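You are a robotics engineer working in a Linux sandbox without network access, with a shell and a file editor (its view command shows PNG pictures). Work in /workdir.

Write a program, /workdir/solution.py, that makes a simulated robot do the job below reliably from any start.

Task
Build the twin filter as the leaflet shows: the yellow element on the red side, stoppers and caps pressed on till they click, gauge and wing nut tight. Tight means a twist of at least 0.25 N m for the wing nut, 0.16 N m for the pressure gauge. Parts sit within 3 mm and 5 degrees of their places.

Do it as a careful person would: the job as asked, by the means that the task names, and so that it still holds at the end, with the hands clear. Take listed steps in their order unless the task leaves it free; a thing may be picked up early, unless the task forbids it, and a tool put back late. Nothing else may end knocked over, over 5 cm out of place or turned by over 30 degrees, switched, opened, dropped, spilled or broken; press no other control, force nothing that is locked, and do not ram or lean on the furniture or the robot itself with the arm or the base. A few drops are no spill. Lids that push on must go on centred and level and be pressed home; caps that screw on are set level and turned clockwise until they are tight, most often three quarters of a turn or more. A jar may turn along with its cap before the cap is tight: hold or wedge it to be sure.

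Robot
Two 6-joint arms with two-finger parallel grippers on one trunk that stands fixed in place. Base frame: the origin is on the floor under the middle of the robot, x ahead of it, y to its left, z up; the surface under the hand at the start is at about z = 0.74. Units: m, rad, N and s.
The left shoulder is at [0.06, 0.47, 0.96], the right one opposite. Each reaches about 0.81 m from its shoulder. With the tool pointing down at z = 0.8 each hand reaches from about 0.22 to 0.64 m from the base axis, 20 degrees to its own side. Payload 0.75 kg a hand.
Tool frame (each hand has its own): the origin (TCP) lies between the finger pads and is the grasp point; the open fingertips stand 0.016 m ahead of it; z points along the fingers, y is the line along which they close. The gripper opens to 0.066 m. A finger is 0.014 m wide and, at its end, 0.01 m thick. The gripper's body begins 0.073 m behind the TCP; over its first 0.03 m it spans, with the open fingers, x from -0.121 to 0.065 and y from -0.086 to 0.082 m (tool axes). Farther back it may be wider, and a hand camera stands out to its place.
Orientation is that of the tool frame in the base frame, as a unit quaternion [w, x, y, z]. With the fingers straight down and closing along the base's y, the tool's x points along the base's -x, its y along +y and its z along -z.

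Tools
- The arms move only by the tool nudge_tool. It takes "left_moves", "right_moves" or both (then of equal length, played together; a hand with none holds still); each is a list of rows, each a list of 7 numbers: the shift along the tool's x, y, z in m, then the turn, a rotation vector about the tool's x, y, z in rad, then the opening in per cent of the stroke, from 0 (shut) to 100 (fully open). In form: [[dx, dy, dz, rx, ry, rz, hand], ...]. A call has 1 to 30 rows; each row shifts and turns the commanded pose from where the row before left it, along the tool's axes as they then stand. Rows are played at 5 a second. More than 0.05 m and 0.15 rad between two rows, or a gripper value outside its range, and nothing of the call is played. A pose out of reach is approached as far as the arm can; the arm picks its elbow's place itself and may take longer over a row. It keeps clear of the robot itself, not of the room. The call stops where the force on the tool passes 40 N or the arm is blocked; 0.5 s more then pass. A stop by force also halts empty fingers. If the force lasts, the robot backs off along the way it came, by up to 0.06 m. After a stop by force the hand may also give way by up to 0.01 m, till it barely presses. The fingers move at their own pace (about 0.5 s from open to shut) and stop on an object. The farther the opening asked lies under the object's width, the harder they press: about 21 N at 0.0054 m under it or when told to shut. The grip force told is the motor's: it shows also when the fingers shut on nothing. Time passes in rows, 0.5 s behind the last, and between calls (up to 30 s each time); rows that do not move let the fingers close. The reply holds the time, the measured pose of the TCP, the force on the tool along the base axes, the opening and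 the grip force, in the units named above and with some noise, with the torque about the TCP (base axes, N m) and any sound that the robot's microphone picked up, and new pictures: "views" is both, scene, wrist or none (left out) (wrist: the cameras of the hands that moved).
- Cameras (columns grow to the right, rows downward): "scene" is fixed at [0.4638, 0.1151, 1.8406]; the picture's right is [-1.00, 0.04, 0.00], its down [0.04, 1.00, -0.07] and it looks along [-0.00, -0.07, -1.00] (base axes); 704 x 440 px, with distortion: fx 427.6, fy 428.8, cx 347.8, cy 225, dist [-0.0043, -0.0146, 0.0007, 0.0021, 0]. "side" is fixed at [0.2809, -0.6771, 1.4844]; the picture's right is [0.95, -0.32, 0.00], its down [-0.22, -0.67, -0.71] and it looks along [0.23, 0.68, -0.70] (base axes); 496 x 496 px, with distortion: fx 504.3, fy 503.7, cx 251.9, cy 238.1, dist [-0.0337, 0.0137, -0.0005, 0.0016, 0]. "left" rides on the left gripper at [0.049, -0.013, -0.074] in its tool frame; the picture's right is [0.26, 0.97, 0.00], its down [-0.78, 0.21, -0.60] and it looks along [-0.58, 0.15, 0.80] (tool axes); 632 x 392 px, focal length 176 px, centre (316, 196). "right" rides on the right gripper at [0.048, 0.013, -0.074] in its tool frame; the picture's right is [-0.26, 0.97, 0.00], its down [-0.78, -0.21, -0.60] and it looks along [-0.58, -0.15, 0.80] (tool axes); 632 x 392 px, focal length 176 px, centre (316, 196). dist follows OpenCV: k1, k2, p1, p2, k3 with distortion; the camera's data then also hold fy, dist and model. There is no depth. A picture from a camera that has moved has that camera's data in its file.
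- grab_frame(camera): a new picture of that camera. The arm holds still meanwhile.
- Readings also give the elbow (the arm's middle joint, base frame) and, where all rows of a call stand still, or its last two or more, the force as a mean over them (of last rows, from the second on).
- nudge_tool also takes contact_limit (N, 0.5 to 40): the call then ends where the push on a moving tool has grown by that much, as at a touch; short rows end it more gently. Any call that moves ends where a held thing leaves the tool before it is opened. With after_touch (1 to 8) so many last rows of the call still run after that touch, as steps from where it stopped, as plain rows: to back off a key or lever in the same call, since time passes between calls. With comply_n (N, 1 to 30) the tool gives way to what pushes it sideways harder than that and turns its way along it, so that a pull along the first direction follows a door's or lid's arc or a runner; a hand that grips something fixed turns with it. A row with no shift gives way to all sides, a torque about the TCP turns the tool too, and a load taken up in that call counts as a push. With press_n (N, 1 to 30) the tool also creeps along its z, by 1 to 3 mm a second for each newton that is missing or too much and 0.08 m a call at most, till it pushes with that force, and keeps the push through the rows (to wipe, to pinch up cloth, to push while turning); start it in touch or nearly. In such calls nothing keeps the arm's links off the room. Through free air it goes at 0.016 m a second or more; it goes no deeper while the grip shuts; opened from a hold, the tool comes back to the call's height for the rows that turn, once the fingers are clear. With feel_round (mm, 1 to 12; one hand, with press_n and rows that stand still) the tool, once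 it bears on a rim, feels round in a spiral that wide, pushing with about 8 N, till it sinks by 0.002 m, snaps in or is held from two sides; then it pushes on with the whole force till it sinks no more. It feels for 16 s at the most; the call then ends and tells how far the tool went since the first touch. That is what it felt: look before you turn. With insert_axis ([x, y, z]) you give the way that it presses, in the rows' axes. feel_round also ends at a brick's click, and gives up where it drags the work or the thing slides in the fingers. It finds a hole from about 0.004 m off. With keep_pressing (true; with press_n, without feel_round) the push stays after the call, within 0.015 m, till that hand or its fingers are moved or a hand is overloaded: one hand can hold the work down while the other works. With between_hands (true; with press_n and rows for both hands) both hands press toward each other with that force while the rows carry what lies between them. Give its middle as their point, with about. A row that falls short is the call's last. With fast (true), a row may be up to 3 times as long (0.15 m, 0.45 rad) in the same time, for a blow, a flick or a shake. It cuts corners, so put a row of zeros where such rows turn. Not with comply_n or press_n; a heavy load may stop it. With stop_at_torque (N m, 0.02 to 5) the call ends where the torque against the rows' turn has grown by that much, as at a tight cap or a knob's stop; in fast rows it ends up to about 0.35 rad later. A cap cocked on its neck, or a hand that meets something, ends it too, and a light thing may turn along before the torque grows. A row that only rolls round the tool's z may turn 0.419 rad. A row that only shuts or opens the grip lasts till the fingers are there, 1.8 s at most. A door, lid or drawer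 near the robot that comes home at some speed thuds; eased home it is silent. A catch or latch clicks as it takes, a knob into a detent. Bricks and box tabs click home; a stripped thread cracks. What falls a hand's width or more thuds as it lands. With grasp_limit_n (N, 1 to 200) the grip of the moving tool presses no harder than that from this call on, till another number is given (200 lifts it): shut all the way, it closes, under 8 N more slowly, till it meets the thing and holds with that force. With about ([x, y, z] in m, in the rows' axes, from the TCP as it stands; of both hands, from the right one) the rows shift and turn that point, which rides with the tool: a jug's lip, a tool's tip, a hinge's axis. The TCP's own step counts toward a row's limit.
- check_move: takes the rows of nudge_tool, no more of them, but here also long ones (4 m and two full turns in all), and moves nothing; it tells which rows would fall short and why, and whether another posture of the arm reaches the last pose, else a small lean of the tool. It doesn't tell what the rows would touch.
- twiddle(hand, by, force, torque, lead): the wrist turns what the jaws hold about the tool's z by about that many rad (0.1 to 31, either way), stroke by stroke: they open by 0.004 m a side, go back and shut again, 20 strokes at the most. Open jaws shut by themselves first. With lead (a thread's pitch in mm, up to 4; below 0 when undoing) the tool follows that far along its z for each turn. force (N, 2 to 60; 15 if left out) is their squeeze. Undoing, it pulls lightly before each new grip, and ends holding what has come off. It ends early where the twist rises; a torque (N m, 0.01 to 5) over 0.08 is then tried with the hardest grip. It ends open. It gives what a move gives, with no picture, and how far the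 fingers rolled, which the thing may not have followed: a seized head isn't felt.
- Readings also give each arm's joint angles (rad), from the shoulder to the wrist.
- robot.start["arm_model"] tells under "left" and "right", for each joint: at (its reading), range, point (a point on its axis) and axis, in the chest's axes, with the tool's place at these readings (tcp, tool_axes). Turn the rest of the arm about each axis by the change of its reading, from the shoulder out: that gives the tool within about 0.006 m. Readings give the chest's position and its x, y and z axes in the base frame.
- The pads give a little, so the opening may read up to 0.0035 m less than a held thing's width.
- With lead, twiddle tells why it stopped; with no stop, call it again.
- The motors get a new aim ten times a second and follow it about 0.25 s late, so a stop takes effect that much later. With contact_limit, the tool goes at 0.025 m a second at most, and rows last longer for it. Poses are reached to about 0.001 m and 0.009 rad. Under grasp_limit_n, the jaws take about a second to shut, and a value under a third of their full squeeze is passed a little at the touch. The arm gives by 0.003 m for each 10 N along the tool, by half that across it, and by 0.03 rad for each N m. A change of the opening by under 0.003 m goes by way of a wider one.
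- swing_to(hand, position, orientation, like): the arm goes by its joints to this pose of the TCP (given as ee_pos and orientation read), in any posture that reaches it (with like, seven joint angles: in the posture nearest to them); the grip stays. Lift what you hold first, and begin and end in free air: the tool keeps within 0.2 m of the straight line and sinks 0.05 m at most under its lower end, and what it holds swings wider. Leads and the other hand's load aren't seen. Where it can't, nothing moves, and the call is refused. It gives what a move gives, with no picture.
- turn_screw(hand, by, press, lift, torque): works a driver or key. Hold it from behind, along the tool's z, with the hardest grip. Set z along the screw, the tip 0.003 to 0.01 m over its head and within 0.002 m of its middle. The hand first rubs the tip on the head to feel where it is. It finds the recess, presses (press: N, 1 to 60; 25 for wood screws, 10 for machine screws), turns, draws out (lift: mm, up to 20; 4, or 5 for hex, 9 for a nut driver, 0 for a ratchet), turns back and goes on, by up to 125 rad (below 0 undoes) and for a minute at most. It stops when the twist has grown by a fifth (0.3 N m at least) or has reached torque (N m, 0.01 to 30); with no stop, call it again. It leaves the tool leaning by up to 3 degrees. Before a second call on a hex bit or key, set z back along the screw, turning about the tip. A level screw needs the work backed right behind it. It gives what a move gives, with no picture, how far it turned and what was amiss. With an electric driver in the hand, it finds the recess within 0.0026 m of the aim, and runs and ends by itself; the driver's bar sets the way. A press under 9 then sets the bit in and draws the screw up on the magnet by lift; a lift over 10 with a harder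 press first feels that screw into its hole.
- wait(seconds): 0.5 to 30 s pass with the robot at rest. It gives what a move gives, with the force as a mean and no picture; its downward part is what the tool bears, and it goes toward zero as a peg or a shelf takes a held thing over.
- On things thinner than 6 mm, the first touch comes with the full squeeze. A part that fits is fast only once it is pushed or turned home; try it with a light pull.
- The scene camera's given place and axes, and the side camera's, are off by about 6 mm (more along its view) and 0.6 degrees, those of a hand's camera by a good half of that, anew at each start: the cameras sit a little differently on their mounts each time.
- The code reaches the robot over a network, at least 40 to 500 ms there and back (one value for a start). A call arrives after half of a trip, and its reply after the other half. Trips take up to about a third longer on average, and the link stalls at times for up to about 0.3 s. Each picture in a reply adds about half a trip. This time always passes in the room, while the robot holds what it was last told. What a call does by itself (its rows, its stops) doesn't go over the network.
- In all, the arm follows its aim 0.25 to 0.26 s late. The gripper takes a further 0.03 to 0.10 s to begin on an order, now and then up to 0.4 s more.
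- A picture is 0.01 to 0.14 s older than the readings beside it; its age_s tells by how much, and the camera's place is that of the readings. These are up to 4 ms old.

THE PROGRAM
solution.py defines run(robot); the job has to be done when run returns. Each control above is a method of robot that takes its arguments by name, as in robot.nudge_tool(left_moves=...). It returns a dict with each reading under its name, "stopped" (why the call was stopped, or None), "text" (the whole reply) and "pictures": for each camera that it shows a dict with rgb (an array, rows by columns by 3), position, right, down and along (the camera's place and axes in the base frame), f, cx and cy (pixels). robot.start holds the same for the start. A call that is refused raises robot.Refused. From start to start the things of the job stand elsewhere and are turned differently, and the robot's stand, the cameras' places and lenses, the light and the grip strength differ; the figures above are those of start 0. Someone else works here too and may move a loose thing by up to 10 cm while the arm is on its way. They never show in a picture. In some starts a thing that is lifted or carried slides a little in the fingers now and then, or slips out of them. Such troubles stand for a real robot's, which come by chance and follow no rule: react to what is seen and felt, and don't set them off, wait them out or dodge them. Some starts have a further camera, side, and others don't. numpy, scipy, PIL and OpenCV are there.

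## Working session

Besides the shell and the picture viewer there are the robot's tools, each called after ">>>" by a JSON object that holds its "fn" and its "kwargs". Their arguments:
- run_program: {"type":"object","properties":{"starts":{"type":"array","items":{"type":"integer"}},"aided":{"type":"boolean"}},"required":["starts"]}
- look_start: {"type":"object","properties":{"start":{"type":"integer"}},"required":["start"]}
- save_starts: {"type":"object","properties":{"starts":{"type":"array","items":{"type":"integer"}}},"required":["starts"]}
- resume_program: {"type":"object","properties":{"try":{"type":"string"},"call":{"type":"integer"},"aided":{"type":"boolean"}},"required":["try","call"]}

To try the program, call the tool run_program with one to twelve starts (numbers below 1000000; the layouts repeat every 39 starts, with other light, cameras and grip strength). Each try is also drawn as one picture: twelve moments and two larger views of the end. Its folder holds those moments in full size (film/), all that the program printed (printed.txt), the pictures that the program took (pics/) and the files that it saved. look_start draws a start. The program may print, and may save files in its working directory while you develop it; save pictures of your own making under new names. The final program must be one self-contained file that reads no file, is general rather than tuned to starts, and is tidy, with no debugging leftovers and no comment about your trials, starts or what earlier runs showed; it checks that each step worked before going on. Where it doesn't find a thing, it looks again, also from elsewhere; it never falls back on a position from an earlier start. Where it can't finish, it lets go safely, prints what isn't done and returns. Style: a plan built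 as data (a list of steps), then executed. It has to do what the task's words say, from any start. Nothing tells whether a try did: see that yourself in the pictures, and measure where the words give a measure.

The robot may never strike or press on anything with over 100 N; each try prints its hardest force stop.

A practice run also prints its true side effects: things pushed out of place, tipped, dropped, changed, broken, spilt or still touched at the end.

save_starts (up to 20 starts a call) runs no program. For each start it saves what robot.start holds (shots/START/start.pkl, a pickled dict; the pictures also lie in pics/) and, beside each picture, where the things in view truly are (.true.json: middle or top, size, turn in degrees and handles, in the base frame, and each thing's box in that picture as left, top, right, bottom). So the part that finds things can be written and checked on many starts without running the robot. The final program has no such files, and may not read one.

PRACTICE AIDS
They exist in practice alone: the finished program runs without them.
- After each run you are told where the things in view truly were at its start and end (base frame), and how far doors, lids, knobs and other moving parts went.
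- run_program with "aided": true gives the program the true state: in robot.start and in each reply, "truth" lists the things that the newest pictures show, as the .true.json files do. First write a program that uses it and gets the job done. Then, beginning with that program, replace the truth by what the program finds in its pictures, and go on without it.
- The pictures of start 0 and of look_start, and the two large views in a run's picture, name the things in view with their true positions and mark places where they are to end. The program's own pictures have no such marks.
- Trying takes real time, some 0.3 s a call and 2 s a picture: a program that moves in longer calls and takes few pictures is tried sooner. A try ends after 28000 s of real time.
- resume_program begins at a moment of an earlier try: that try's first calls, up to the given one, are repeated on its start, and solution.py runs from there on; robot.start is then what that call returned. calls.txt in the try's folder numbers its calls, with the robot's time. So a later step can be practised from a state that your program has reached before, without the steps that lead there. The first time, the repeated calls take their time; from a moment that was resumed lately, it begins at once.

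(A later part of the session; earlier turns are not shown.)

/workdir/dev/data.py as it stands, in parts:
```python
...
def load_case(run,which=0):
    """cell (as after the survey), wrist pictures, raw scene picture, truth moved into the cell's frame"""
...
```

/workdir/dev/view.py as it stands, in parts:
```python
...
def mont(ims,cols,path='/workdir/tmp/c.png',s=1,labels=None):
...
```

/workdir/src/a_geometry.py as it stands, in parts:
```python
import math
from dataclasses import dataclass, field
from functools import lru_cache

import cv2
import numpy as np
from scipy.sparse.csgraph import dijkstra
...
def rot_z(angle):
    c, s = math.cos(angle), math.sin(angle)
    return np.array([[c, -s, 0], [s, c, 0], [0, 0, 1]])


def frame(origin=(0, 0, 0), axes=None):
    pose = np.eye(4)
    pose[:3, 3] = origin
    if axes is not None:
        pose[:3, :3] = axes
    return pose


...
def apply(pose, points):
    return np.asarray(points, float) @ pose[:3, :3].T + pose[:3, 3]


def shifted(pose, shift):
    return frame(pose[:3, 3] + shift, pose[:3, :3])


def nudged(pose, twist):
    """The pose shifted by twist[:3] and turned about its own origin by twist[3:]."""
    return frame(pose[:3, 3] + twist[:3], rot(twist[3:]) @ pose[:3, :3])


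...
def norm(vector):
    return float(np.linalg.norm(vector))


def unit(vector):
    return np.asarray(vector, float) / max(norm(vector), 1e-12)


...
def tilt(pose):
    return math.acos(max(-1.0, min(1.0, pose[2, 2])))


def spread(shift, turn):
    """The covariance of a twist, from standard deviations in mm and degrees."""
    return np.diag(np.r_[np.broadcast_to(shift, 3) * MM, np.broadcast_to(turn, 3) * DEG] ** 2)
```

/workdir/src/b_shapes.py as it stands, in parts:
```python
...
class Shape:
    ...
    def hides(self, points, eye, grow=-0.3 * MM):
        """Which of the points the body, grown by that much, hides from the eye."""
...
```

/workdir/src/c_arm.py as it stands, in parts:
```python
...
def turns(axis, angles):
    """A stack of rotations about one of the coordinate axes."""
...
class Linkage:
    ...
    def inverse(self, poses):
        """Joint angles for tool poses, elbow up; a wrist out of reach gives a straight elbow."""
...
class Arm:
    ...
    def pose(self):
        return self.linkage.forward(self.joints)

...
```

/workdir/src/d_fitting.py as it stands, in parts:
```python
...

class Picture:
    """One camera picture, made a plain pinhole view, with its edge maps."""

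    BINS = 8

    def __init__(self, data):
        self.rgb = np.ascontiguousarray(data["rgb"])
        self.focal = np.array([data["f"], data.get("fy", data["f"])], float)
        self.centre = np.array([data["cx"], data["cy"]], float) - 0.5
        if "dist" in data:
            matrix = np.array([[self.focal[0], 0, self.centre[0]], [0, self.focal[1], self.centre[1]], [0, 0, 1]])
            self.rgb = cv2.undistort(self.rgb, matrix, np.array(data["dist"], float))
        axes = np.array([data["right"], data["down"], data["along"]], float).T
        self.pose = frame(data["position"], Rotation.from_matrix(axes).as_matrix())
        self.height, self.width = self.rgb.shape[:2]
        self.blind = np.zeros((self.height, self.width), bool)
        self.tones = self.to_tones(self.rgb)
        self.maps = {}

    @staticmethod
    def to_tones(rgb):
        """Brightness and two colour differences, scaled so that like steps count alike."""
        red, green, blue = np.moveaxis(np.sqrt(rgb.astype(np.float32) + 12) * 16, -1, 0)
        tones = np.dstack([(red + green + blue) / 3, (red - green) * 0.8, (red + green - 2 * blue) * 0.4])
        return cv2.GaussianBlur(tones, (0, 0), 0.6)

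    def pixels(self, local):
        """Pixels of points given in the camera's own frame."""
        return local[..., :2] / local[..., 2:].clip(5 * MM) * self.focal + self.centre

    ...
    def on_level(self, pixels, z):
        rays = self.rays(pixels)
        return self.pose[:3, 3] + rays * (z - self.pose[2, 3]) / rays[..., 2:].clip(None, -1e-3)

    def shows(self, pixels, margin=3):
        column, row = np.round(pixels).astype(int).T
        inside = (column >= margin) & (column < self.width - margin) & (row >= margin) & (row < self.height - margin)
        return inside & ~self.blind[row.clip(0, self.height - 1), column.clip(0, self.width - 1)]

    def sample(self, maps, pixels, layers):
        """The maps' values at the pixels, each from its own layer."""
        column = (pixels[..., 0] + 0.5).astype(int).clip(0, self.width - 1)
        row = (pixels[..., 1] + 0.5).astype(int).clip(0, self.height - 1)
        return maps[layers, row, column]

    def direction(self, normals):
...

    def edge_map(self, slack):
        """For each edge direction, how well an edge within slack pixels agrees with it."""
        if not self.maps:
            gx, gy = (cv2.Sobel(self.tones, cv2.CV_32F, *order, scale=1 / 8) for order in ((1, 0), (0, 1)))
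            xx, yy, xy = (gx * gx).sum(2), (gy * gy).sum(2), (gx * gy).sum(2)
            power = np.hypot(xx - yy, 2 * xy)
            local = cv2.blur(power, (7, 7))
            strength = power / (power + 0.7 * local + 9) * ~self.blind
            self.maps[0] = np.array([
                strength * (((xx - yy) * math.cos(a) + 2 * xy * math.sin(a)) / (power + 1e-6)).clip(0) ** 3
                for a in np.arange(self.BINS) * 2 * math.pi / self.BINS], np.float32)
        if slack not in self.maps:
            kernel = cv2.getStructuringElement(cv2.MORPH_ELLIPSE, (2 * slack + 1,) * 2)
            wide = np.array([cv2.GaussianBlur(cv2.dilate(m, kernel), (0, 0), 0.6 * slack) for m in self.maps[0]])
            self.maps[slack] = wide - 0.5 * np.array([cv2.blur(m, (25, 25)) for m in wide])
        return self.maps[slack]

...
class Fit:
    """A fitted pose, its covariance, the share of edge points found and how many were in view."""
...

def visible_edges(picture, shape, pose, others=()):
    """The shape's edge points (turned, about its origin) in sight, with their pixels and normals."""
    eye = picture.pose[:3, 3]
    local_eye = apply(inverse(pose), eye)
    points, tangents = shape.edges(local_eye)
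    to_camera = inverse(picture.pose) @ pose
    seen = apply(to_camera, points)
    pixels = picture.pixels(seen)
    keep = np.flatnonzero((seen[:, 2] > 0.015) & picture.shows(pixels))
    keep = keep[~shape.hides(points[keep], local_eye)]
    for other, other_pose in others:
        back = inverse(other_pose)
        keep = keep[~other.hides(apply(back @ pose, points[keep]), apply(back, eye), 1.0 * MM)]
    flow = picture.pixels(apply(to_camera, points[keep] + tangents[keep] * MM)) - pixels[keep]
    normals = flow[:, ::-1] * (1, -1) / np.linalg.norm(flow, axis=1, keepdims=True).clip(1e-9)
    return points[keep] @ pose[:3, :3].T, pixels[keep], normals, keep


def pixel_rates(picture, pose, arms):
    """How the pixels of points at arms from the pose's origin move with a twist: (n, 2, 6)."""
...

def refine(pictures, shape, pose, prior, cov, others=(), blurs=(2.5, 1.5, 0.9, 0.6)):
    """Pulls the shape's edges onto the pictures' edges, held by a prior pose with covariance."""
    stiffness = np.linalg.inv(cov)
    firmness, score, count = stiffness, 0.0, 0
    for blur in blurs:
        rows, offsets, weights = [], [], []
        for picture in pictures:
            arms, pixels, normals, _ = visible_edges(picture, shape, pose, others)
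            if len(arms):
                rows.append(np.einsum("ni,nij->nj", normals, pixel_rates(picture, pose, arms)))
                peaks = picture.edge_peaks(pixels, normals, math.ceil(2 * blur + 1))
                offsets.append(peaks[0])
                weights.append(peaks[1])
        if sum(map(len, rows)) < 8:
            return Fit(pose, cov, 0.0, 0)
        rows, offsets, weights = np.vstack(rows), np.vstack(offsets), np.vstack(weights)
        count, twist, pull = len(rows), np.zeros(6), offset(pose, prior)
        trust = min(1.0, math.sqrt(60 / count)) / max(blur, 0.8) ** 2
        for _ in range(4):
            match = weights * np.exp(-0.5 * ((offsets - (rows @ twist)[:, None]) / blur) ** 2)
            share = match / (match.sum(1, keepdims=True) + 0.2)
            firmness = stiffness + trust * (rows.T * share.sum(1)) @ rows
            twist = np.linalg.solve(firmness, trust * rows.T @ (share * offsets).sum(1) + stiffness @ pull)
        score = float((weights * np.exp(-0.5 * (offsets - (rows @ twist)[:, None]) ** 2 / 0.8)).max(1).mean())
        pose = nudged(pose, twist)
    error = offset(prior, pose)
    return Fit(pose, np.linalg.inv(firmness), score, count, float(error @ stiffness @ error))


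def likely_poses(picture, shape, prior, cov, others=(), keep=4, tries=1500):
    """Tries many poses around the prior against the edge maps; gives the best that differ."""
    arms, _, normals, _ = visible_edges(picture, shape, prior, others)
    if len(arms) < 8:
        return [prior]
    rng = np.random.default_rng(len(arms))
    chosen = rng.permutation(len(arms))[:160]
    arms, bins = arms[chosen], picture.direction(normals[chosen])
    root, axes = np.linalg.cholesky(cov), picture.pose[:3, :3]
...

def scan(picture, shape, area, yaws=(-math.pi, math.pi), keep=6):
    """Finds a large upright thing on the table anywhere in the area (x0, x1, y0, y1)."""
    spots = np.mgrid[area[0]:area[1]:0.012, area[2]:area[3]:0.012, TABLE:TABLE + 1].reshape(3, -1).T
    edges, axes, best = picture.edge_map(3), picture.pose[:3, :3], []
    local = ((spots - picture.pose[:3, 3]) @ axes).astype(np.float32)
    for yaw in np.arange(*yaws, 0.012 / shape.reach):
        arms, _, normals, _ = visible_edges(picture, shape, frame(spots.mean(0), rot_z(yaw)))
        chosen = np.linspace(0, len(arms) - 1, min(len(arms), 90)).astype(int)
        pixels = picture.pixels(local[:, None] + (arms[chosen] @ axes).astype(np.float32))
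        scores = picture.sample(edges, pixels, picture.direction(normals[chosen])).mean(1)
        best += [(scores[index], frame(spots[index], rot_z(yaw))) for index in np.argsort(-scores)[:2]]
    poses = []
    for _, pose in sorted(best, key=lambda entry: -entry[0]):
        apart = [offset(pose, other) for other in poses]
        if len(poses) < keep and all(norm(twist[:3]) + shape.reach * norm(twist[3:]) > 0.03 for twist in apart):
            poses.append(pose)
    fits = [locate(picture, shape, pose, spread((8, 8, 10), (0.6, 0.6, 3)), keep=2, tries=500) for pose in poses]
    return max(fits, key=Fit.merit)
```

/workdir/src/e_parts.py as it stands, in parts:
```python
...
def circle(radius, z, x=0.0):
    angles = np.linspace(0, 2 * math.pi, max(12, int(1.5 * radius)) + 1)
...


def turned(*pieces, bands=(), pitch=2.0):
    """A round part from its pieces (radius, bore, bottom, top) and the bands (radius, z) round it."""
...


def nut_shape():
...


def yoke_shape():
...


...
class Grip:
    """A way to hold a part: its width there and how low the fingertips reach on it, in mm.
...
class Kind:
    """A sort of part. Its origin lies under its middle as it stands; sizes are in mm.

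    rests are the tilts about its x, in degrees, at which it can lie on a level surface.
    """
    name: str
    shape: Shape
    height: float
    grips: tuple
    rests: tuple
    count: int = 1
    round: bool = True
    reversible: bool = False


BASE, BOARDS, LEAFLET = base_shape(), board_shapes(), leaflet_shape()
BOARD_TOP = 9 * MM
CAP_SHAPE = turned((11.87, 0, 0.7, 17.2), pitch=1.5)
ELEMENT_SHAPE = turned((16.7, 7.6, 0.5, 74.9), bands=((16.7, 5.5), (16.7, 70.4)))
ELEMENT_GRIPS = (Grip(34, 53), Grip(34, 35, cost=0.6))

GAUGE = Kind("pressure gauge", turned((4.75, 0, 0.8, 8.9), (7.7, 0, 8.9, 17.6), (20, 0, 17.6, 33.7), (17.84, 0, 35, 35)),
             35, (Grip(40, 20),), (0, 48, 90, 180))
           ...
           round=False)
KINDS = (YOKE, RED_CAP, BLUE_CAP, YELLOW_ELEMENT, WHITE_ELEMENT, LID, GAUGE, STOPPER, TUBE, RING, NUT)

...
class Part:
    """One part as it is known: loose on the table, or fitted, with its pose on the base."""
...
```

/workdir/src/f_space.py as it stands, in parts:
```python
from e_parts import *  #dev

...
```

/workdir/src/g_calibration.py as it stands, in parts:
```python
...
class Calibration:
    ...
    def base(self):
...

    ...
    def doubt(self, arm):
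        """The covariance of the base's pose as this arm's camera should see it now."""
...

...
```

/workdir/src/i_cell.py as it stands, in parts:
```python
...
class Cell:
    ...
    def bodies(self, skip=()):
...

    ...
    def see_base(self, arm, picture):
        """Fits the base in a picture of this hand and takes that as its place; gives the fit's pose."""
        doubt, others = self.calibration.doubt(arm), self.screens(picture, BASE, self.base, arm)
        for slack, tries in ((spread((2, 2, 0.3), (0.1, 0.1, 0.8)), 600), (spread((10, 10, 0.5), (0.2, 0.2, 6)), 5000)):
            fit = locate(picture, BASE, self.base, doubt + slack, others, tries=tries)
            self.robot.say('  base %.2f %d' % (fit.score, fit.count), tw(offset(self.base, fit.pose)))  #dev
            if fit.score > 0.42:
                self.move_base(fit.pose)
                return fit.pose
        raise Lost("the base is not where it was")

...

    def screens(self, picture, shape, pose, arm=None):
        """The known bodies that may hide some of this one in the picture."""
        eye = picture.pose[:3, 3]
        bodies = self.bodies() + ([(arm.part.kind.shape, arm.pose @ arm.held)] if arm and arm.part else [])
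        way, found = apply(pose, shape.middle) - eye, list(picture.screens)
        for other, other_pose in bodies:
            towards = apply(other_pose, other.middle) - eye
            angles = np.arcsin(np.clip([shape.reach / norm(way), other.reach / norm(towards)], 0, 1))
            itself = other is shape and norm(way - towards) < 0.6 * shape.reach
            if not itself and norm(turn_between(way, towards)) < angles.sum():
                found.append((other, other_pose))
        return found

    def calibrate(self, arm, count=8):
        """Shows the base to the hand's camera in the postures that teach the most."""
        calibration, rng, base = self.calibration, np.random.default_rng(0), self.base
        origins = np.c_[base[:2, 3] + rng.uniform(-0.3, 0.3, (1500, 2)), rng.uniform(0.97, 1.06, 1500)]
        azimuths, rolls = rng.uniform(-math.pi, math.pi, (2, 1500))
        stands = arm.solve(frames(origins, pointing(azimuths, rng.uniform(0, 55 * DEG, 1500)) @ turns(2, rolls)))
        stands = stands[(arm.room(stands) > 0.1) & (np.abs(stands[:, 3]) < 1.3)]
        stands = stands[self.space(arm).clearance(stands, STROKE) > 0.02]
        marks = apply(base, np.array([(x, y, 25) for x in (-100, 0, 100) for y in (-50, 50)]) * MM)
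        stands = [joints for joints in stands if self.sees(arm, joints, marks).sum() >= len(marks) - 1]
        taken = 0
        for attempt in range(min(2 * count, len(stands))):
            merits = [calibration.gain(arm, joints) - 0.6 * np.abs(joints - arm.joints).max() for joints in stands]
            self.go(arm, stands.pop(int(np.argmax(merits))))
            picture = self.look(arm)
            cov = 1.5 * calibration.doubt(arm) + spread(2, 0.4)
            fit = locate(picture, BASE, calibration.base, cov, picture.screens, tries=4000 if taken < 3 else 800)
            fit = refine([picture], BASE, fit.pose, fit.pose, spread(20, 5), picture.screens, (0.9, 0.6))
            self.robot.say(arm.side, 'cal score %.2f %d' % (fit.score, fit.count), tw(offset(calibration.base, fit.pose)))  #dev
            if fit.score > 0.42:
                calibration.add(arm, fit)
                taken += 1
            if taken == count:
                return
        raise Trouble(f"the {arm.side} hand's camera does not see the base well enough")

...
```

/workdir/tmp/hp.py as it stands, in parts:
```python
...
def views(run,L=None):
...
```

```bash
cd /workdir; cp -r src tmp/src_011; python - <<'E'
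import re
p='src/d_fitting.py';s=open(p).read()
def rep(a,b,n=1):
    global s
    assert s.count(a)>=1,a
    s=s.replace(a,b)
rep('''    """One camera picture, made a plain pinhole view, with its edge maps."""
''','''    """One camera picture, made a plain pinhole view, with its edge maps.

    screens are the bodies (shape and pose) that may hide what is looked for.
    """
''')
rep('''        self.blind = np.zeros((self.height, self.width), bool)
        self.tones = self.to_tones(self.rgb)
        self.maps = {}
''','''        self.tones = cv2.GaussianBlur(to_tones(self.rgb), (0, 0), 0.6)
        self.maps, self.screens = {}, []
''')
a=s.index('    @staticmethod\n    def to_tones');b=s.index('    def pixels(self')
s=s[:a]+'''    def among(self, bodies, shape, pose):
        """The same picture, screened also by those of the bodies that may hide some of this one."""
        view, eye = copy(self), self.pose[:3, 3]
        way, view.screens = apply(pose, shape.middle) - eye, list(self.screens)
        for other, other_pose in bodies:
            towards = apply(other_pose, other.middle) - eye
            sines = np.clip([shape.reach / norm(way), other.reach / norm(towards)], 0, 1)
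            itself = other is shape and norm(way - towards) < 0.6 * shape.reach
            if not itself and math.acos(min(1.0, unit(way) @ unit(towards))) < np.arcsin(sines).sum():
                view.screens.append((other, other_pose))
        return view

'''+s[b:]
rep('''class Picture:''','''def to_tones(rgb):
    """Brightness and two colour differences, scaled so that like steps count alike."""
    red, green, blue = np.moveaxis(np.sqrt(np.asarray(rgb, np.float32) + 12) * 16, -1, 0)
    return np.stack([(red + green + blue) / 3, (red - green) * 0.8, (red + green - 2 * blue) * 0.4], -1)


class Picture:''')
rep('''        column, row = np.round(pixels).astype(int).T
        inside = (column >= margin) & (column < self.width - margin) & (row >= margin) & (row < self.height - margin)
        return inside & ~self.blind[row.clip(0, self.height - 1), column.clip(0, self.width - 1)]
''','''        return ((pixels > margin) & (pixels < (self.width - 1 - margin, self.height - 1 - margin))).all(-1)
''')
rep(' * ~self.blind','')
rep('def visible_edges(picture, shape, pose, others=()):','def visible_edges(picture, shape, pose):')
rep('for other, other_pose in others:\n        back','for other, other_pose in picture.screens:\n        back')
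rep('return points[keep] @ pose[:3, :3].T, pixels[keep], normals, keep','return points[keep] @ pose[:3, :3].T, pixels[keep], normals')
rep('def refine(pictures, shape, pose, prior, cov, others=(), blurs','def refine(pictures, shape, pose, prior, cov, blurs')
rep('arms, pixels, normals, _ = visible_edges(picture, shape, pose, others)','arms, pixels, normals = visible_edges(picture, shape, pose)')
a=s.index('def likely_poses');b=s.index('def scan(')
s=s[:a]+'''def edge_probes(pictures, shape, pose, most):
    """Up to most of the shape's edge points in sight, by picture: (picture, points, edge directions)."""
    seen = [(picture, *visible_edges(picture, shape, pose)) for picture in pictures]
    share, probes = min(1.0, most / max(1, sum(len(entry[1]) for entry in seen))), []
    for picture, arms, _, normals in seen:
        chosen = np.linspace(0, len(arms) - 1, round(share * len(arms))).astype(int)
        if len(chosen):
            probes.append((picture, arms[chosen], picture.direction(normals[chosen])))
    return probes


def rate_twists(probes, pose, twists, slack):
    """How well the probes meet edges after each twist of the pose, and their pixels then."""
    turnings = Rotation.from_rotvec(twists[:, 3:]).as_matrix().transpose(0, 2, 1)
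    values, pixels = [], []
    for picture, arms, bins in probes:
        axes, origins = picture.pose[:3, :3], pose[:3, 3] + twists[:, :3] - picture.pose[:3, 3]
        pixels.append(picture.pixels(arms @ (turnings @ axes) + (origins @ axes)[:, None]))
        values.append(picture.sample(picture.edge_map(slack), pixels[-1], bins))
    return np.hstack(values).mean(1), np.hstack(pixels)


def likely_poses(pictures, shape, prior, cov, keep, tries):
    """Tries many poses around the prior against the edge maps; gives the best that differ."""
    probes = edge_probes(pictures, shape, prior, 160)
    if sum(len(arms) for _, arms, _ in probes) < 8:
        return [prior]
    rng, root = np.random.default_rng(0), np.linalg.cholesky(cov)

    def rate(draws, slack):
        scores, pixels = rate_twists(probes, prior, draws @ root.T, slack)
        return scores - 0.003 * (draws ** 2).sum(1), pixels

    rates = np.vstack([pixel_rates(picture, prior, arms) for picture, arms, _ in probes]) @ root
    gains, ways = np.linalg.eigh(np.einsum("nij,nik->jk", rates, rates) / len(rates))
    draws = np.vstack([np.zeros(6), rng.normal(size=(tries, 6))])
    for slack, jitter in ((3, 2.5), (3, 1.5), (1, 0.8)):
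        best = draws[np.argsort(-rate(draws, slack)[0])[:min(40, tries // 20)]]
        steps = np.minimum(0.5, jitter / np.sqrt(gains.clip(1e-9))) / 1.5
        draws = np.vstack([best, np.repeat(best, 12, 0) + (rng.normal(size=(len(best) * 12, 6)) * steps) @ ways.T])
    scores, pixels = rate(draws, 1)
    found = []
    for index in np.argsort(-scores)[:200]:
        if all(np.abs(pixels[index] - pixels[other]).mean() > 1.5 for other in found):
            found.append(index)
            if len(found) == keep:
                break
    return [nudged(prior, root @ draws[index]) for index in found]


def locate(pictures, shape, prior, cov, keep=3, tries=1500):
    """The best fit of the shape near the prior pose."""
    starts = likely_poses(pictures, shape, prior, cov, keep, tries)
    return max((refine(pictures, shape, start, prior, cov) for start in starts), key=Fit.merit)


def track(pictures, shape, pose, close, wide):
    """The fit close to the pose, or one from the wider prior where that is clearly better."""
    near, far = locate(pictures, shape, pose, close, 2, 500), locate(pictures, shape, pose, wide)
    return (far, True) if far.score > near.score + 0.08 else (near, False)


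'''+s[b:]
rep('arms, _, normals, _ = visible_edges(picture, shape, frame(spots','arms, _, normals = visible_edges(picture, shape, frame(spots')
rep('fits = [locate(picture, shape','fits = [locate([picture], shape')
open(p,'w').write(s)
p='src/a_geometry.py';s=open(p).read()
rep('import math\nfrom dataclasses import dataclass, field\nfrom functools import lru_cache\n','import math\nfrom copy import copy\nfrom dataclasses import dataclass\nfrom functools import lru_cache\nfrom itertools import combinations\n')
open(p,'w').write(s)
p='src/i_cell.py';s=open(p).read()
a=s.index('    def screens(self');b=s.index('    def calibrate(')
s=s[:a]+'''    def views(self, pictures, shape, pose):
        """The pictures, screened by what is known to be in the way of this body."""
        held = [(arm.part.kind.shape, arm.pose @ arm.held) for arm in self.arms if arm.part]
        return [picture.among(self.bodies() + held, shape, pose) for picture in pictures]

'''+s[b:]
rep('doubt, others = self.calibration.doubt(arm), self.screens(picture, BASE, self.base, arm)','doubt, views = self.calibration.doubt(arm), self.views([picture], BASE, self.base)')
rep('locate(picture, BASE, self.base, doubt + slack, others, tries=tries)','locate(views, BASE, self.base, doubt + slack, tries=tries)')
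rep('locate(picture, BASE, calibration.base, cov, picture.screens, tries','locate([picture], BASE, calibration.base, cov, tries')
rep('spread(20, 5), picture.screens, (0.9, 0.6))','spread(20, 5), (0.9, 0.6))')
open(p,'w').write(s)
E
grep -n "field(" src/*.py
```

```text
(no output)
```

```bash
cd /workdir; python - <<'E'
p='src/e_parts.py';s=open(p).read()
def rep(a,b):
    global s
    assert s.count(a)==1,a
    s=s.replace(a,b)
rep('''    name: str
    shape: Shape
    height: float
''','''    name: str
    paint: str
    shape: Shape
    height: float
''')
a=s.index('GAUGE = Kind');b=s.index('KINDS = (')
s=s[:a]+'''GAUGE_SHAPE = turned((4.75, 0, 0.8, 8.9), (7.7, 0, 8.9, 17.6), (20, 0, 17.6, 33.7), (17.84, 0, 35, 35))
STOPPER_SHAPE = turned((7.1, 0, 1, 10.5), (15.96, 0, 10.5, 13.5), (7.64, 0, 13.5, 26.5), pitch=1.5)
TUBE_SHAPE = turned((24.8, 22.2, 1.2, 114.9), bands=((25.45, 23.3), (25.45, 81.8)), pitch=2.5)
LID_SHAPE = turned((21.35, 0, 2.5, 8.6), (26.25, 0, 8.6, 20.2), (4.7, 0, 20.2, 28.7))
YOKE_GRIPS = (Grip(26, 2), Grip(26, 2, 18, cost=0.7), Grip(26, 2, -18, cost=0.7),
              Grip(26, 5, cant=10 * DEG, cost=3), Grip(26, 5, cant=-10 * DEG, cost=3))
NUT_GRIPS = (Grip(48, 14, azimuth=math.pi / 2), Grip(18, 5, cost=0.3))

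GAUGE = Kind("pressure gauge", "grey", GAUGE_SHAPE, 35, (Grip(40, 20),), (0, 48, 90, 180))
RED_CAP = Kind("red port cap", "red", CAP_SHAPE, 18, (Grip(24, 4.5),), (0, 90, 180))
BLUE_CAP = Kind("blue port cap", "blue", CAP_SHAPE, 18, (Grip(24, 4.5),), (0, 90, 180))
RING = Kind("seal ring", "grey", turned((26.75, 21.8, 0.8, 4.6)), 5, (Grip(54, 0.6),), (0,), count=2, reversible=True)
YELLOW_ELEMENT = Kind("yellow filter element", "yellow", ELEMENT_SHAPE, 75, ELEMENT_GRIPS, (0, 90, 180))
WHITE_ELEMENT = Kind("white filter element", "grey", ELEMENT_SHAPE, 75, ELEMENT_GRIPS, (0, 90, 180))
STOPPER = Kind("green stopper", "green", STOPPER_SHAPE, 27, (Grip(16, 15.5), Grip(32, 6, cost=2)), (0, 46, 123, 180),
               count=2)
TUBE = Kind("polished tube", "grey", TUBE_SHAPE, 115, (Grip(50, 92), Grip(50, 60, cost=0.6)), (0, 90), count=2)
LID = Kind("tube lid", "grey", LID_SHAPE, 30, (Grip(53, 8.5),), (0, 90, 157), count=2)
YOKE = Kind("blue yoke", "blue", yoke_shape(), 12, YOKE_GRIPS, (0, 90), round=False, reversible=True)
NUT = Kind("wing nut", "yellow", nut_shape(), 27, NUT_GRIPS, (0, 90, 180), round=False)
'''+s[b:]
rep('BOARD_TOP = 9 * MM','BOARD_TOP, BLOCK_TOP = 9 * MM, 30 * MM')
rep('ELEMENT_GRIPS = (Grip(34, 53), Grip(34, 35, cost=0.6))\n\n','ELEMENT_GRIPS = (Grip(34, 53), Grip(34, 35, cost=0.6))\n')
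open(p,'w').write(s)
p='src/f_space.py';s=open(p).read()
rep('from e_parts import *','from ee_finding import *')
open(p,'w').write(s)
E
cat > src/ee_finding.py <<'E'
from e_parts import *  #dev


# ---------------------------------------------------------------- finding loose parts

MAT = (125, 150, 128)
PALETTE = {
    "grey": [(35, 37, 32), (60, 62, 57), (85, 86, 80), (112, 110, 102), (146, 144, 138), (185, 183, 182), (245, 241, 241)],
    "green": [(35, 86, 46), (58, 116, 70), (81, 145, 94), (100, 165, 111), (116, 185, 128)],
    "red": [(98, 34, 27), (162, 65, 55), (232, 100, 92)],
    "blue": [(25, 40, 85), (45, 70, 135), (55, 70, 166), (100, 142, 225)],
    "yellow": [(75, 58, 17), (112, 85, 25), (160, 125, 42), (205, 175, 85), (246, 224, 115)],
    "wood": [(115, 88, 55), (168, 133, 90), (205, 165, 115), (235, 198, 143)],
    "mat": [(70, 86, 72), (100, 121, 102), MAT, (152, 176, 152)],
}
VOXEL, LAYERS, HALO = 4 * MM, 30, 9 * MM
SPOTS = np.moveaxis(np.mgrid[0.16:0.82:VOXEL, -0.72:0.72:VOXEL, TABLE:TABLE + 1], 0, -1)[:, :, 0]


def gap_to(bodies, points):
    """How far the points are from the nearest of the bodies."""
    flat = np.reshape(points, (-1, 3))
    gaps = [shape.distance(apply(inverse(pose), flat)) for shape, pose in bodies]
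    return np.min(gaps + [np.ones(len(flat))], 0).reshape(np.shape(points)[:-1])


def floor_under(bodies, spots):
    """The height of what a part would stand on at each spot of the table: the table, a board or the base."""
    return TABLE + np.max([top * (gap_to(bodies, spots + UP * (top - 3 * MM)) < 0) for top in (BOARD_TOP, BLOCK_TOP)], 0)


def resting(kind, slant, yaw):
    """The part's pose as it lies tilted by slant on the plane z = 0, its middle over the origin."""
    axes = rot_z(yaw) @ turns(0, slant)
    sink = (kind.shape.points @ axes[2]).min() - 0.7 * MM if slant else 0.0
    return frame((*-(axes @ kind.shape.middle)[:2], -sink), axes)


@lru_cache(None)
def rest_poses(kind):
    """All the ways in which a part may lie, each with the voxels of its outline and of a halo round it."""
    step, entries = min(30 * DEG, max(10 * DEG, 0.012 / kind.shape.reach)), []
    for slant in kind.rests:
        turn = 2 * math.pi if slant % 180 and not kind.reversible else step if kind.round else math.pi
        for yaw in np.arange(0, turn, step):
            pose = resting(kind, slant * DEG, yaw)
            outline = apply(pose, kind.shape.points[::max(1, len(kind.shape.points) // 37)])
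            halo = outline + HALO * turns(2, np.arange(len(outline)) * 2.4)[:, :, 0] * 1.3
            halo = halo[gap_to([(kind.shape, pose)], halo) > HALO / 2]
            entries.append((pose, *(np.round(points / VOXEL).astype(int) for points in (outline, halo))))
    return entries


def paint_shares(picture, covers):
    """For each pixel, how much it looks like each paint, then a 1; all 0 where a cover is in view."""
    coarse = np.moveaxis(np.mgrid[1.5:picture.width:4, 1.5:picture.height:4], 0, -1).swapaxes(0, 1)
    ground, eye = picture.on_level(coarse.reshape(-1, 2), TABLE), picture.pose[:3, 3]
    hidden = [shape.hides(apply(inverse(pose), ground), apply(inverse(pose), eye), 3 * MM)
              for shape, pose in picture.screens + covers]
    free = ~np.any(hidden, 0)
    on_mat = free & (np.abs(ground[:, :2] - (0.45, 0)) < (0.22, 0.6)).all(1)
    colours = picture.rgb[coarse[..., 1].astype(int), coarse[..., 0].astype(int)].reshape(-1, 3)[on_mat].astype(float)
    greener = colours[:, 1] / (colours[:, 0] + 20)
    mat = np.median(colours[greener >= np.median(greener)], 0)
    scale = np.array([0.06, 0.25, 0.25], np.float32)
    tones = to_tones(cv2.GaussianBlur(picture.rgb, (0, 0), 0.5) / mat * MAT) * scale
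    misses = np.dstack([np.min([((tones - shade) ** 2).sum(2) for shade in to_tones(shades) * scale], 0)
                        for shades in PALETTE.values()])
    shares = np.exp(0.5 * (misses.min(2, keepdims=True) - misses))
    shares = shares[..., :-2] / shares.sum(2, keepdims=True)
    shares = np.dstack([cv2.dilate(shares[..., index], np.ones((3, 3))) for index in range(shares.shape[2])])
    free = cv2.resize(free.reshape(coarse.shape[:2]).astype(np.float32), shares.shape[1::-1])
    return np.dstack([shares, np.ones_like(free)]) * free[..., None]


def paint_volume(pictures, covers, floor):
    """For each paint, how far the pictures agree that it fills the voxels over the floor."""
    totals = np.zeros((LAYERS, *floor.shape, len(PALETTE) - 1), np.float32)
    for picture in pictures:
        shares = paint_shares(picture, covers)
        for layer, total in enumerate(totals):
            rays = (np.dstack([SPOTS[..., :2], floor + layer * VOXEL]) - picture.pose[:3, 3]).astype(np.float32)
            local, distance = rays @ picture.pose[:3, :3].astype(np.float32), np.linalg.norm(rays, axis=2)
            weight = (picture.focal[0] * 2.5 * MM / distance).clip(0, 1) ** 2 * (rays[..., 2] / distance) ** 2
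            seen = cv2.remap(shares, picture.pixels(local).astype(np.float32), None, cv2.INTER_NEAREST)
            total += seen * (weight * (local[..., 2] > 0.05))[..., None]
    return {paint: totals[..., index] / (totals[..., -1] + 0.15) for index, paint in enumerate(list(PALETTE)[:-2])}


def paint_scores(kind, volume):
    """For each rest pose and each spot, how well the part's paint fills its outline and not its halo."""
    rim = math.ceil((kind.shape.reach + 2 * HALO) / VOXEL)
    padded, (rows, columns) = np.pad(volume, ((0, 0), (rim, rim), (rim, rim))), volume.shape[1:]

    def mean(voxels):
        return sum(padded[min(max(z, 0), LAYERS - 1), rim + x:, rim + y:][:rows, :columns] for x, y, z in voxels) / len(voxels)

    return np.array([mean(outline) - 0.7 * mean(halo) for _, outline, halo in rest_poses(kind)])


def rest_doubt(kind, pose, uneven):
    """How far a part may be from a rest pose; on uneven ground it may lean."""
    yaw = 0.1 if kind.round and math.sin(tilt(pose)) < 0.1 else 8
    return spread((3, 3, 5), (10, 10, yaw)) if uneven else spread((3, 3, 1), (1.5, 1.5, yaw))


def fit_resting(kind, views, poses, uneven):
    """The best fit of a part that lies in about one of these poses."""
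    shifts, starts = np.c_[np.mgrid[-6:7:2, -6:7:2].reshape(2, -1).T * MM, np.zeros((49, 4))], []
    for pose in poses:
        probes = edge_probes(views, kind.shape, pose, 200)
        if probes:
            scores = rate_twists(probes, pose, shifts, 1)[0]
            starts.append((scores.max(), nudged(pose, shifts[scores.argmax()])))
    starts = [pose for _, pose in sorted(starts, key=lambda start: -start[0])[:3]]
    fits = [refine(views, kind.shape, pose, pose, rest_doubt(kind, pose, False)) for pose in starts]
    if uneven and fits:
        pose = max(fits, key=Fit.merit).pose
        fits.append(locate(views, kind.shape, shifted(pose, UP * 2 * MM), rest_doubt(kind, pose, True), 2))
    return max(fits, key=Fit.merit, default=None)


def find_parts(pictures, kinds, fixed, covers, allowed):
    """Likely parts of these kinds on the allowed spots, as (merit, part).

    fixed are the bodies that parts may lie on; where the covers are in view, nothing is looked for.
    """
    floor, found = floor_under(fixed, SPOTS), []
    volumes = paint_volume(pictures, covers, floor)
    for kind in kinds:
        scores = paint_scores(kind, volumes[kind.paint])
        best = scores.max(0) * allowed
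        for _ in range(kind.count + 2):
            index = np.unravel_index(best.argmax(), best.shape)
            spot, away = SPOTS[index], np.linalg.norm(SPOTS - SPOTS[index], axis=2)
            if best[index] < 0.12:
                break
            best[away < 0.025] = 0
            near = scores[:, away < 0.014]
            places = np.c_[SPOTS[away < 0.014, :2], floor[away < 0.014]][near.argmax(1)]
            order = [way for way in np.argsort(-near.max(1)) if near[way].max() > 0.5 * near.max()][:16]
            poses = [shifted(rest_poses(kind)[way][0], places[way]) for way in order]
            views = [picture.among(fixed + covers, kind.shape, poses[0]) for picture in pictures]
            fit = fit_resting(kind, views, poses, gap_to(fixed, spot + UP * 4 * MM) < kind.shape.reach)
            if fit:
                found.append((fit.score + near.max() / 2, Part(kind, fit.pose, fit.cov + spread(1, 0.3)), fit.score, near.max(), fit.count))
    return sorted(found, key=lambda entry: -entry[0])
E
cat > tmp/det.py <<'E'
import sys; sys.path[:0]=['/workdir/dev','/workdir/src']
from data import *
for run in sys.argv[1:]:
    cell,pics,scene,truth=load_case(run)
    f=locate([scene],BASE,cell.base,spread(12,1),tries=3000);scene.pose=cell.base@inverse(f.pose)@scene.pose
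    t0=time.process_time();fixed=[(BASE,cell.base)]+cell.fixtures[1:];covers=[(BASE,cell.base),cell.fixtures[0]]
    F=find_parts(pics+[scene],KINDS,fixed,covers,gap_to(covers,SPOTS+UP*4*MM)>5*MM)
    print(run,'%.1fs'%(time.process_time()-t0));hit=set();fp=[]
    for m,p,es,cs,n in F:
        c=apply(p.pose,UP*p.kind.height*MM/2);i=int(np.argmin([norm(c-t['centre']) for t in truth]));t=truth[i];d=(c-t['centre'])*1e3
        if t['name']==p.kind.name and norm(d)<15 and i not in hit:
            hit.add(i)
            if norm(d)>3.5 or abs(tilt(p.pose)/DEG-t['tilt'])>5 or m<.75: print('  ok?',p.kind.name,'%.2f e%.2f c%.2f n%d'%(m,es,cs,n),d.round(1),'tilt %.0f/%d'%(tilt(p.pose)/DEG,t['tilt']))
        elif m>.5: fp.append('%s@%s(%.0f) %.2f e%.2f c%.2f n%d'%(p.kind.name[-7:],t['name'][-7:],norm(d),m,es,cs,n))
    print('  FP',*fp[:5],sep=' | ');print('  MISS',[t['name'] for i,t in enumerate(truth) if i not in hit])
E
python tmp/det.py 011_start2 011_start0
```

```text
011_start2 20.3s
  ok? yellow filter element 1.11 e0.77 c0.70 n546 [ 3.5 -0.5  0.3] tilt 0/0
  ok? tube lid 1.06 e0.64 c0.83 n828 [-3.6 -0.1 -0.8] tilt 2/0
  ok? green stopper 0.90 e0.57 c0.67 n630 [ 2.1  2.4 -2. ] tilt 42/46
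  FP | element@element(4) 0.97 e0.77 c0.41 n544 | element@element(4) 0.97 e0.77 c0.41 n545 | ue yoke@ue yoke(3) 0.94 e0.70 c0.48 n1171 | ue yoke@ue yoke(3) 0.93 e0.70 c0.46 n1171 | ort cap@ue yoke(64) 0.86 e0.54 c0.65 n476
  MISS ['polished tube', 'seal ring', 'polished tube']
011_start0 15.7s
  ok? red port cap 1.08 e0.70 c0.77 n271 [ 0.9 -1.2 -0.6] tilt 179/0
  ok? seal ring 1.07 e0.77 c0.59 n506 [ 3.2 -0.9 -1. ] tilt 1/0
  ok? green stopper 0.89 e0.50 c0.77 n626 [ 3.1 -1.6 -1.8] tilt 1/0
  ok? white filter element 0.87 e0.55 c0.65 n614 [ 1.  -0.9  1.7] tilt 179/0
  ok? green stopper 0.72 e0.39 c0.66 n669 [ 2.5 -1.6  0.5] tilt 0/0
  FP | ue yoke@ue yoke(1) 0.98 e0.72 c0.52 n1049 | element@element(3) 0.95 e0.78 c0.35 n386 | ort cap@ue yoke(66) 0.83 e0.51 c0.65 n277 | al ring@ube lid(11) 0.78 e0.37 c0.81 n832 | ing nut@element(29) 0.77 e0.49 c0.58 n333
  MISS ['seal ring', 'polished tube', 'polished tube', 'pressure gauge']
```

```bash
cd /workdir; python - <<'E'
p='src/ee_finding.py';s=open(p).read()
def rep(a,b):
    global s
    assert s.count(a)==1,a
    s=s.replace(a,b)
rep('''    "grey": [(35, 37, 32), (60, 62, 57), (85, 86, 80), (112, 110, 102), (146, 144, 138), (185, 183, 182), (245, 241, 241)],
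''','''    "black": [(35, 37, 32), (58, 61, 55), (76, 80, 72)],
    "grey": [(100, 99, 92), (122, 120, 112), (150, 148, 142), (185, 183, 182), (215, 212, 212), (248, 244, 244)],
''')
rep('''            halo = halo[gap_to([(kind.shape, pose)], halo) > HALO / 2]
''','''            under = apply(inverse(pose), halo * (1, 1, 0))
            halo = halo[~kind.shape.hides(under, apply(inverse(pose), UP * 3), HALO / 2)]
''')
rep("volumes[kind.paint])","sum(volumes[paint] for paint in kind.paints.split()).clip(0, 1))")
open(p,'w').write(s)
p='src/e_parts.py';s=open(p).read()
rep('    paint: str','    paints: str')
rep('"pressure gauge", "grey"','"pressure gauge", "black grey"')
rep('"seal ring", "grey"','"seal ring", "black"')
rep('"polished tube", "grey"','"polished tube", "black grey"')
rep('CAP_SHAPE = turned((11.87, 0, 0.7, 17.2), pitch=1.5)','CAP_SHAPE = turned((11.87, 0, 0.7, 17.2), bands=((7.4, 0.7),), pitch=1.5)')
open(p,'w').write(s)
E
python -m cProfile -s tottime tmp/det.py 011_start2 011_start0 | head -32 | cut -c1-220
```

```text
011_start2 21.4s
  ok? yellow filter element 1.12 e0.77 c0.71 n546 [ 3.5 -0.5  0.3] tilt 0/0
  ok? tube lid 1.10 e0.64 c0.92 n828 [-3.6 -0.1 -0.8] tilt 2/0
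  ok? green stopper 0.97 e0.57 c0.81 n630 [ 2.1  2.4 -2. ] tilt 42/46
  FP | element@element(4) 0.98 e0.77 c0.43 n544 | element@element(4) 0.97 e0.77 c0.40 n545 | ort cap@ort cap(2) 0.95 e0.78 c0.33 n351 | ue yoke@ue yoke(3) 0.94 e0.70 c0.48 n1171 | ue yoke@ue yoke(3) 0.93 e0.70 c0.46 n117
  MISS ['polished tube', 'white filter element', 'polished tube']
011_start0 19.6s
  ok? seal ring 1.03 e0.77 c0.52 n506 [ 3.2 -0.9 -1. ] tilt 1/0
  ok? green stopper 0.96 e0.50 c0.91 n626 [ 3.1 -1.6 -1.8] tilt 1/0
  ok? white filter element 0.85 e0.55 c0.59 n614 [ 1.  -0.9  1.7] tilt 179/0
  FP | element@element(3) 0.99 e0.78 c0.43 n386 | element@element(3) 0.98 e0.78 c0.39 n386 | ue yoke@ue yoke(1) 0.97 e0.72 c0.50 n1049 | ort cap@ue yoke(66) 0.86 e0.51 c0.70 n276 | ing nut@element(29) 0.79 e0.49 c0.61 n3
  MISS ['seal ring', 'polished tube', 'polished tube', 'pressure gauge']
         7274855 function calls (7258114 primitive calls) in 44.082 seconds

   Ordered by: internal time

   ncalls  tottime  percall  cumtime  percall filename:lineno(function)
    42734    8.117    0.000   12.393    0.000 b_shapes.py:69(hides)
   327734    6.959    0.000    6.959    0.000 {method 'reduce' of 'numpy.ufunc' objects}
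       14    1.782    0.127    5.974    0.427 ee_finding.py:56(paint_shares)
        2    1.764    0.882    9.435    4.717 ee_finding.py:78(paint_volume)
    12211    1.577    0.000   20.373    0.002 d_fitting.py:119(visible_edges)
    29127    1.549    0.000    1.826    0.000 d_fitting.py:45(pixels)
   324052    1.444    0.000    1.494    0.000 _methods.py:98(_clip)
     4285    1.247    0.000    2.423    0.001 d_fitting.py:72(edge_map)
    12033    1.233    0.000    1.233    0.000 {remap}
     6707    1.192    0.000    2.411    0.000 {built-in method builtins.sum}
     3871    0.821    0.000    2.957    0.001 d_fitting.py:89(edge_peaks)
   101253    0.811    0.000    0.859    0.000 a_geometry.py:47(apply)
   119881    0.706    0.000    1.494    0.000 _linalg.py:2623(norm)
    12211    0.668    0.000    3.704    0.000 b_shapes.py:54(edges)
      948    0.612    0.001    4.280    0.005 d_fitting.py:186(rate_twists)
```

```bash
cd /workdir; cat > tmp/det2.py <<'E'
import sys; sys.path[:0]=['/workdir/dev','/workdir/src']
from data import *
from view import *
cell,pics,scene,truth=load_case(sys.argv[1])
f=locate([scene],BASE,cell.base,spread(12,1),tries=3000);scene.pose=cell.base@inverse(f.pose)@scene.pose
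fixed=[(BASE,cell.base)]+cell.fixtures[1:];covers=[(BASE,cell.base),cell.fixtures[0]]
V=paint_volume(pics+[scene],covers,floor_under(fixed,SPOTS));ims=[]
for k in (TUBE,GAUGE,RING,WHITE_ELEMENT,LID,NUT):
    sc=paint_scores(k,sum(V[p] for p in k.paints.split()).clip(0,1)).max(0)
    im=cv2.resize(np.dstack([(sc.clip(0,1)*300).clip(0,255).astype(np.uint8)]*3),None,fx=2,fy=2)
    for t in truth:
        if t['name']==k.name: cv2.circle(im,tuple(((np.array(t['centre'][:2])-SPOTS[0,0,:2])/VOXEL*2)[::-1].astype(int).tolist()),14,(255,0,0),1)
    ims.append(im)
mont(ims,2)
E
python tmp/det2.py 011_start0
```

```text
(no output)
```

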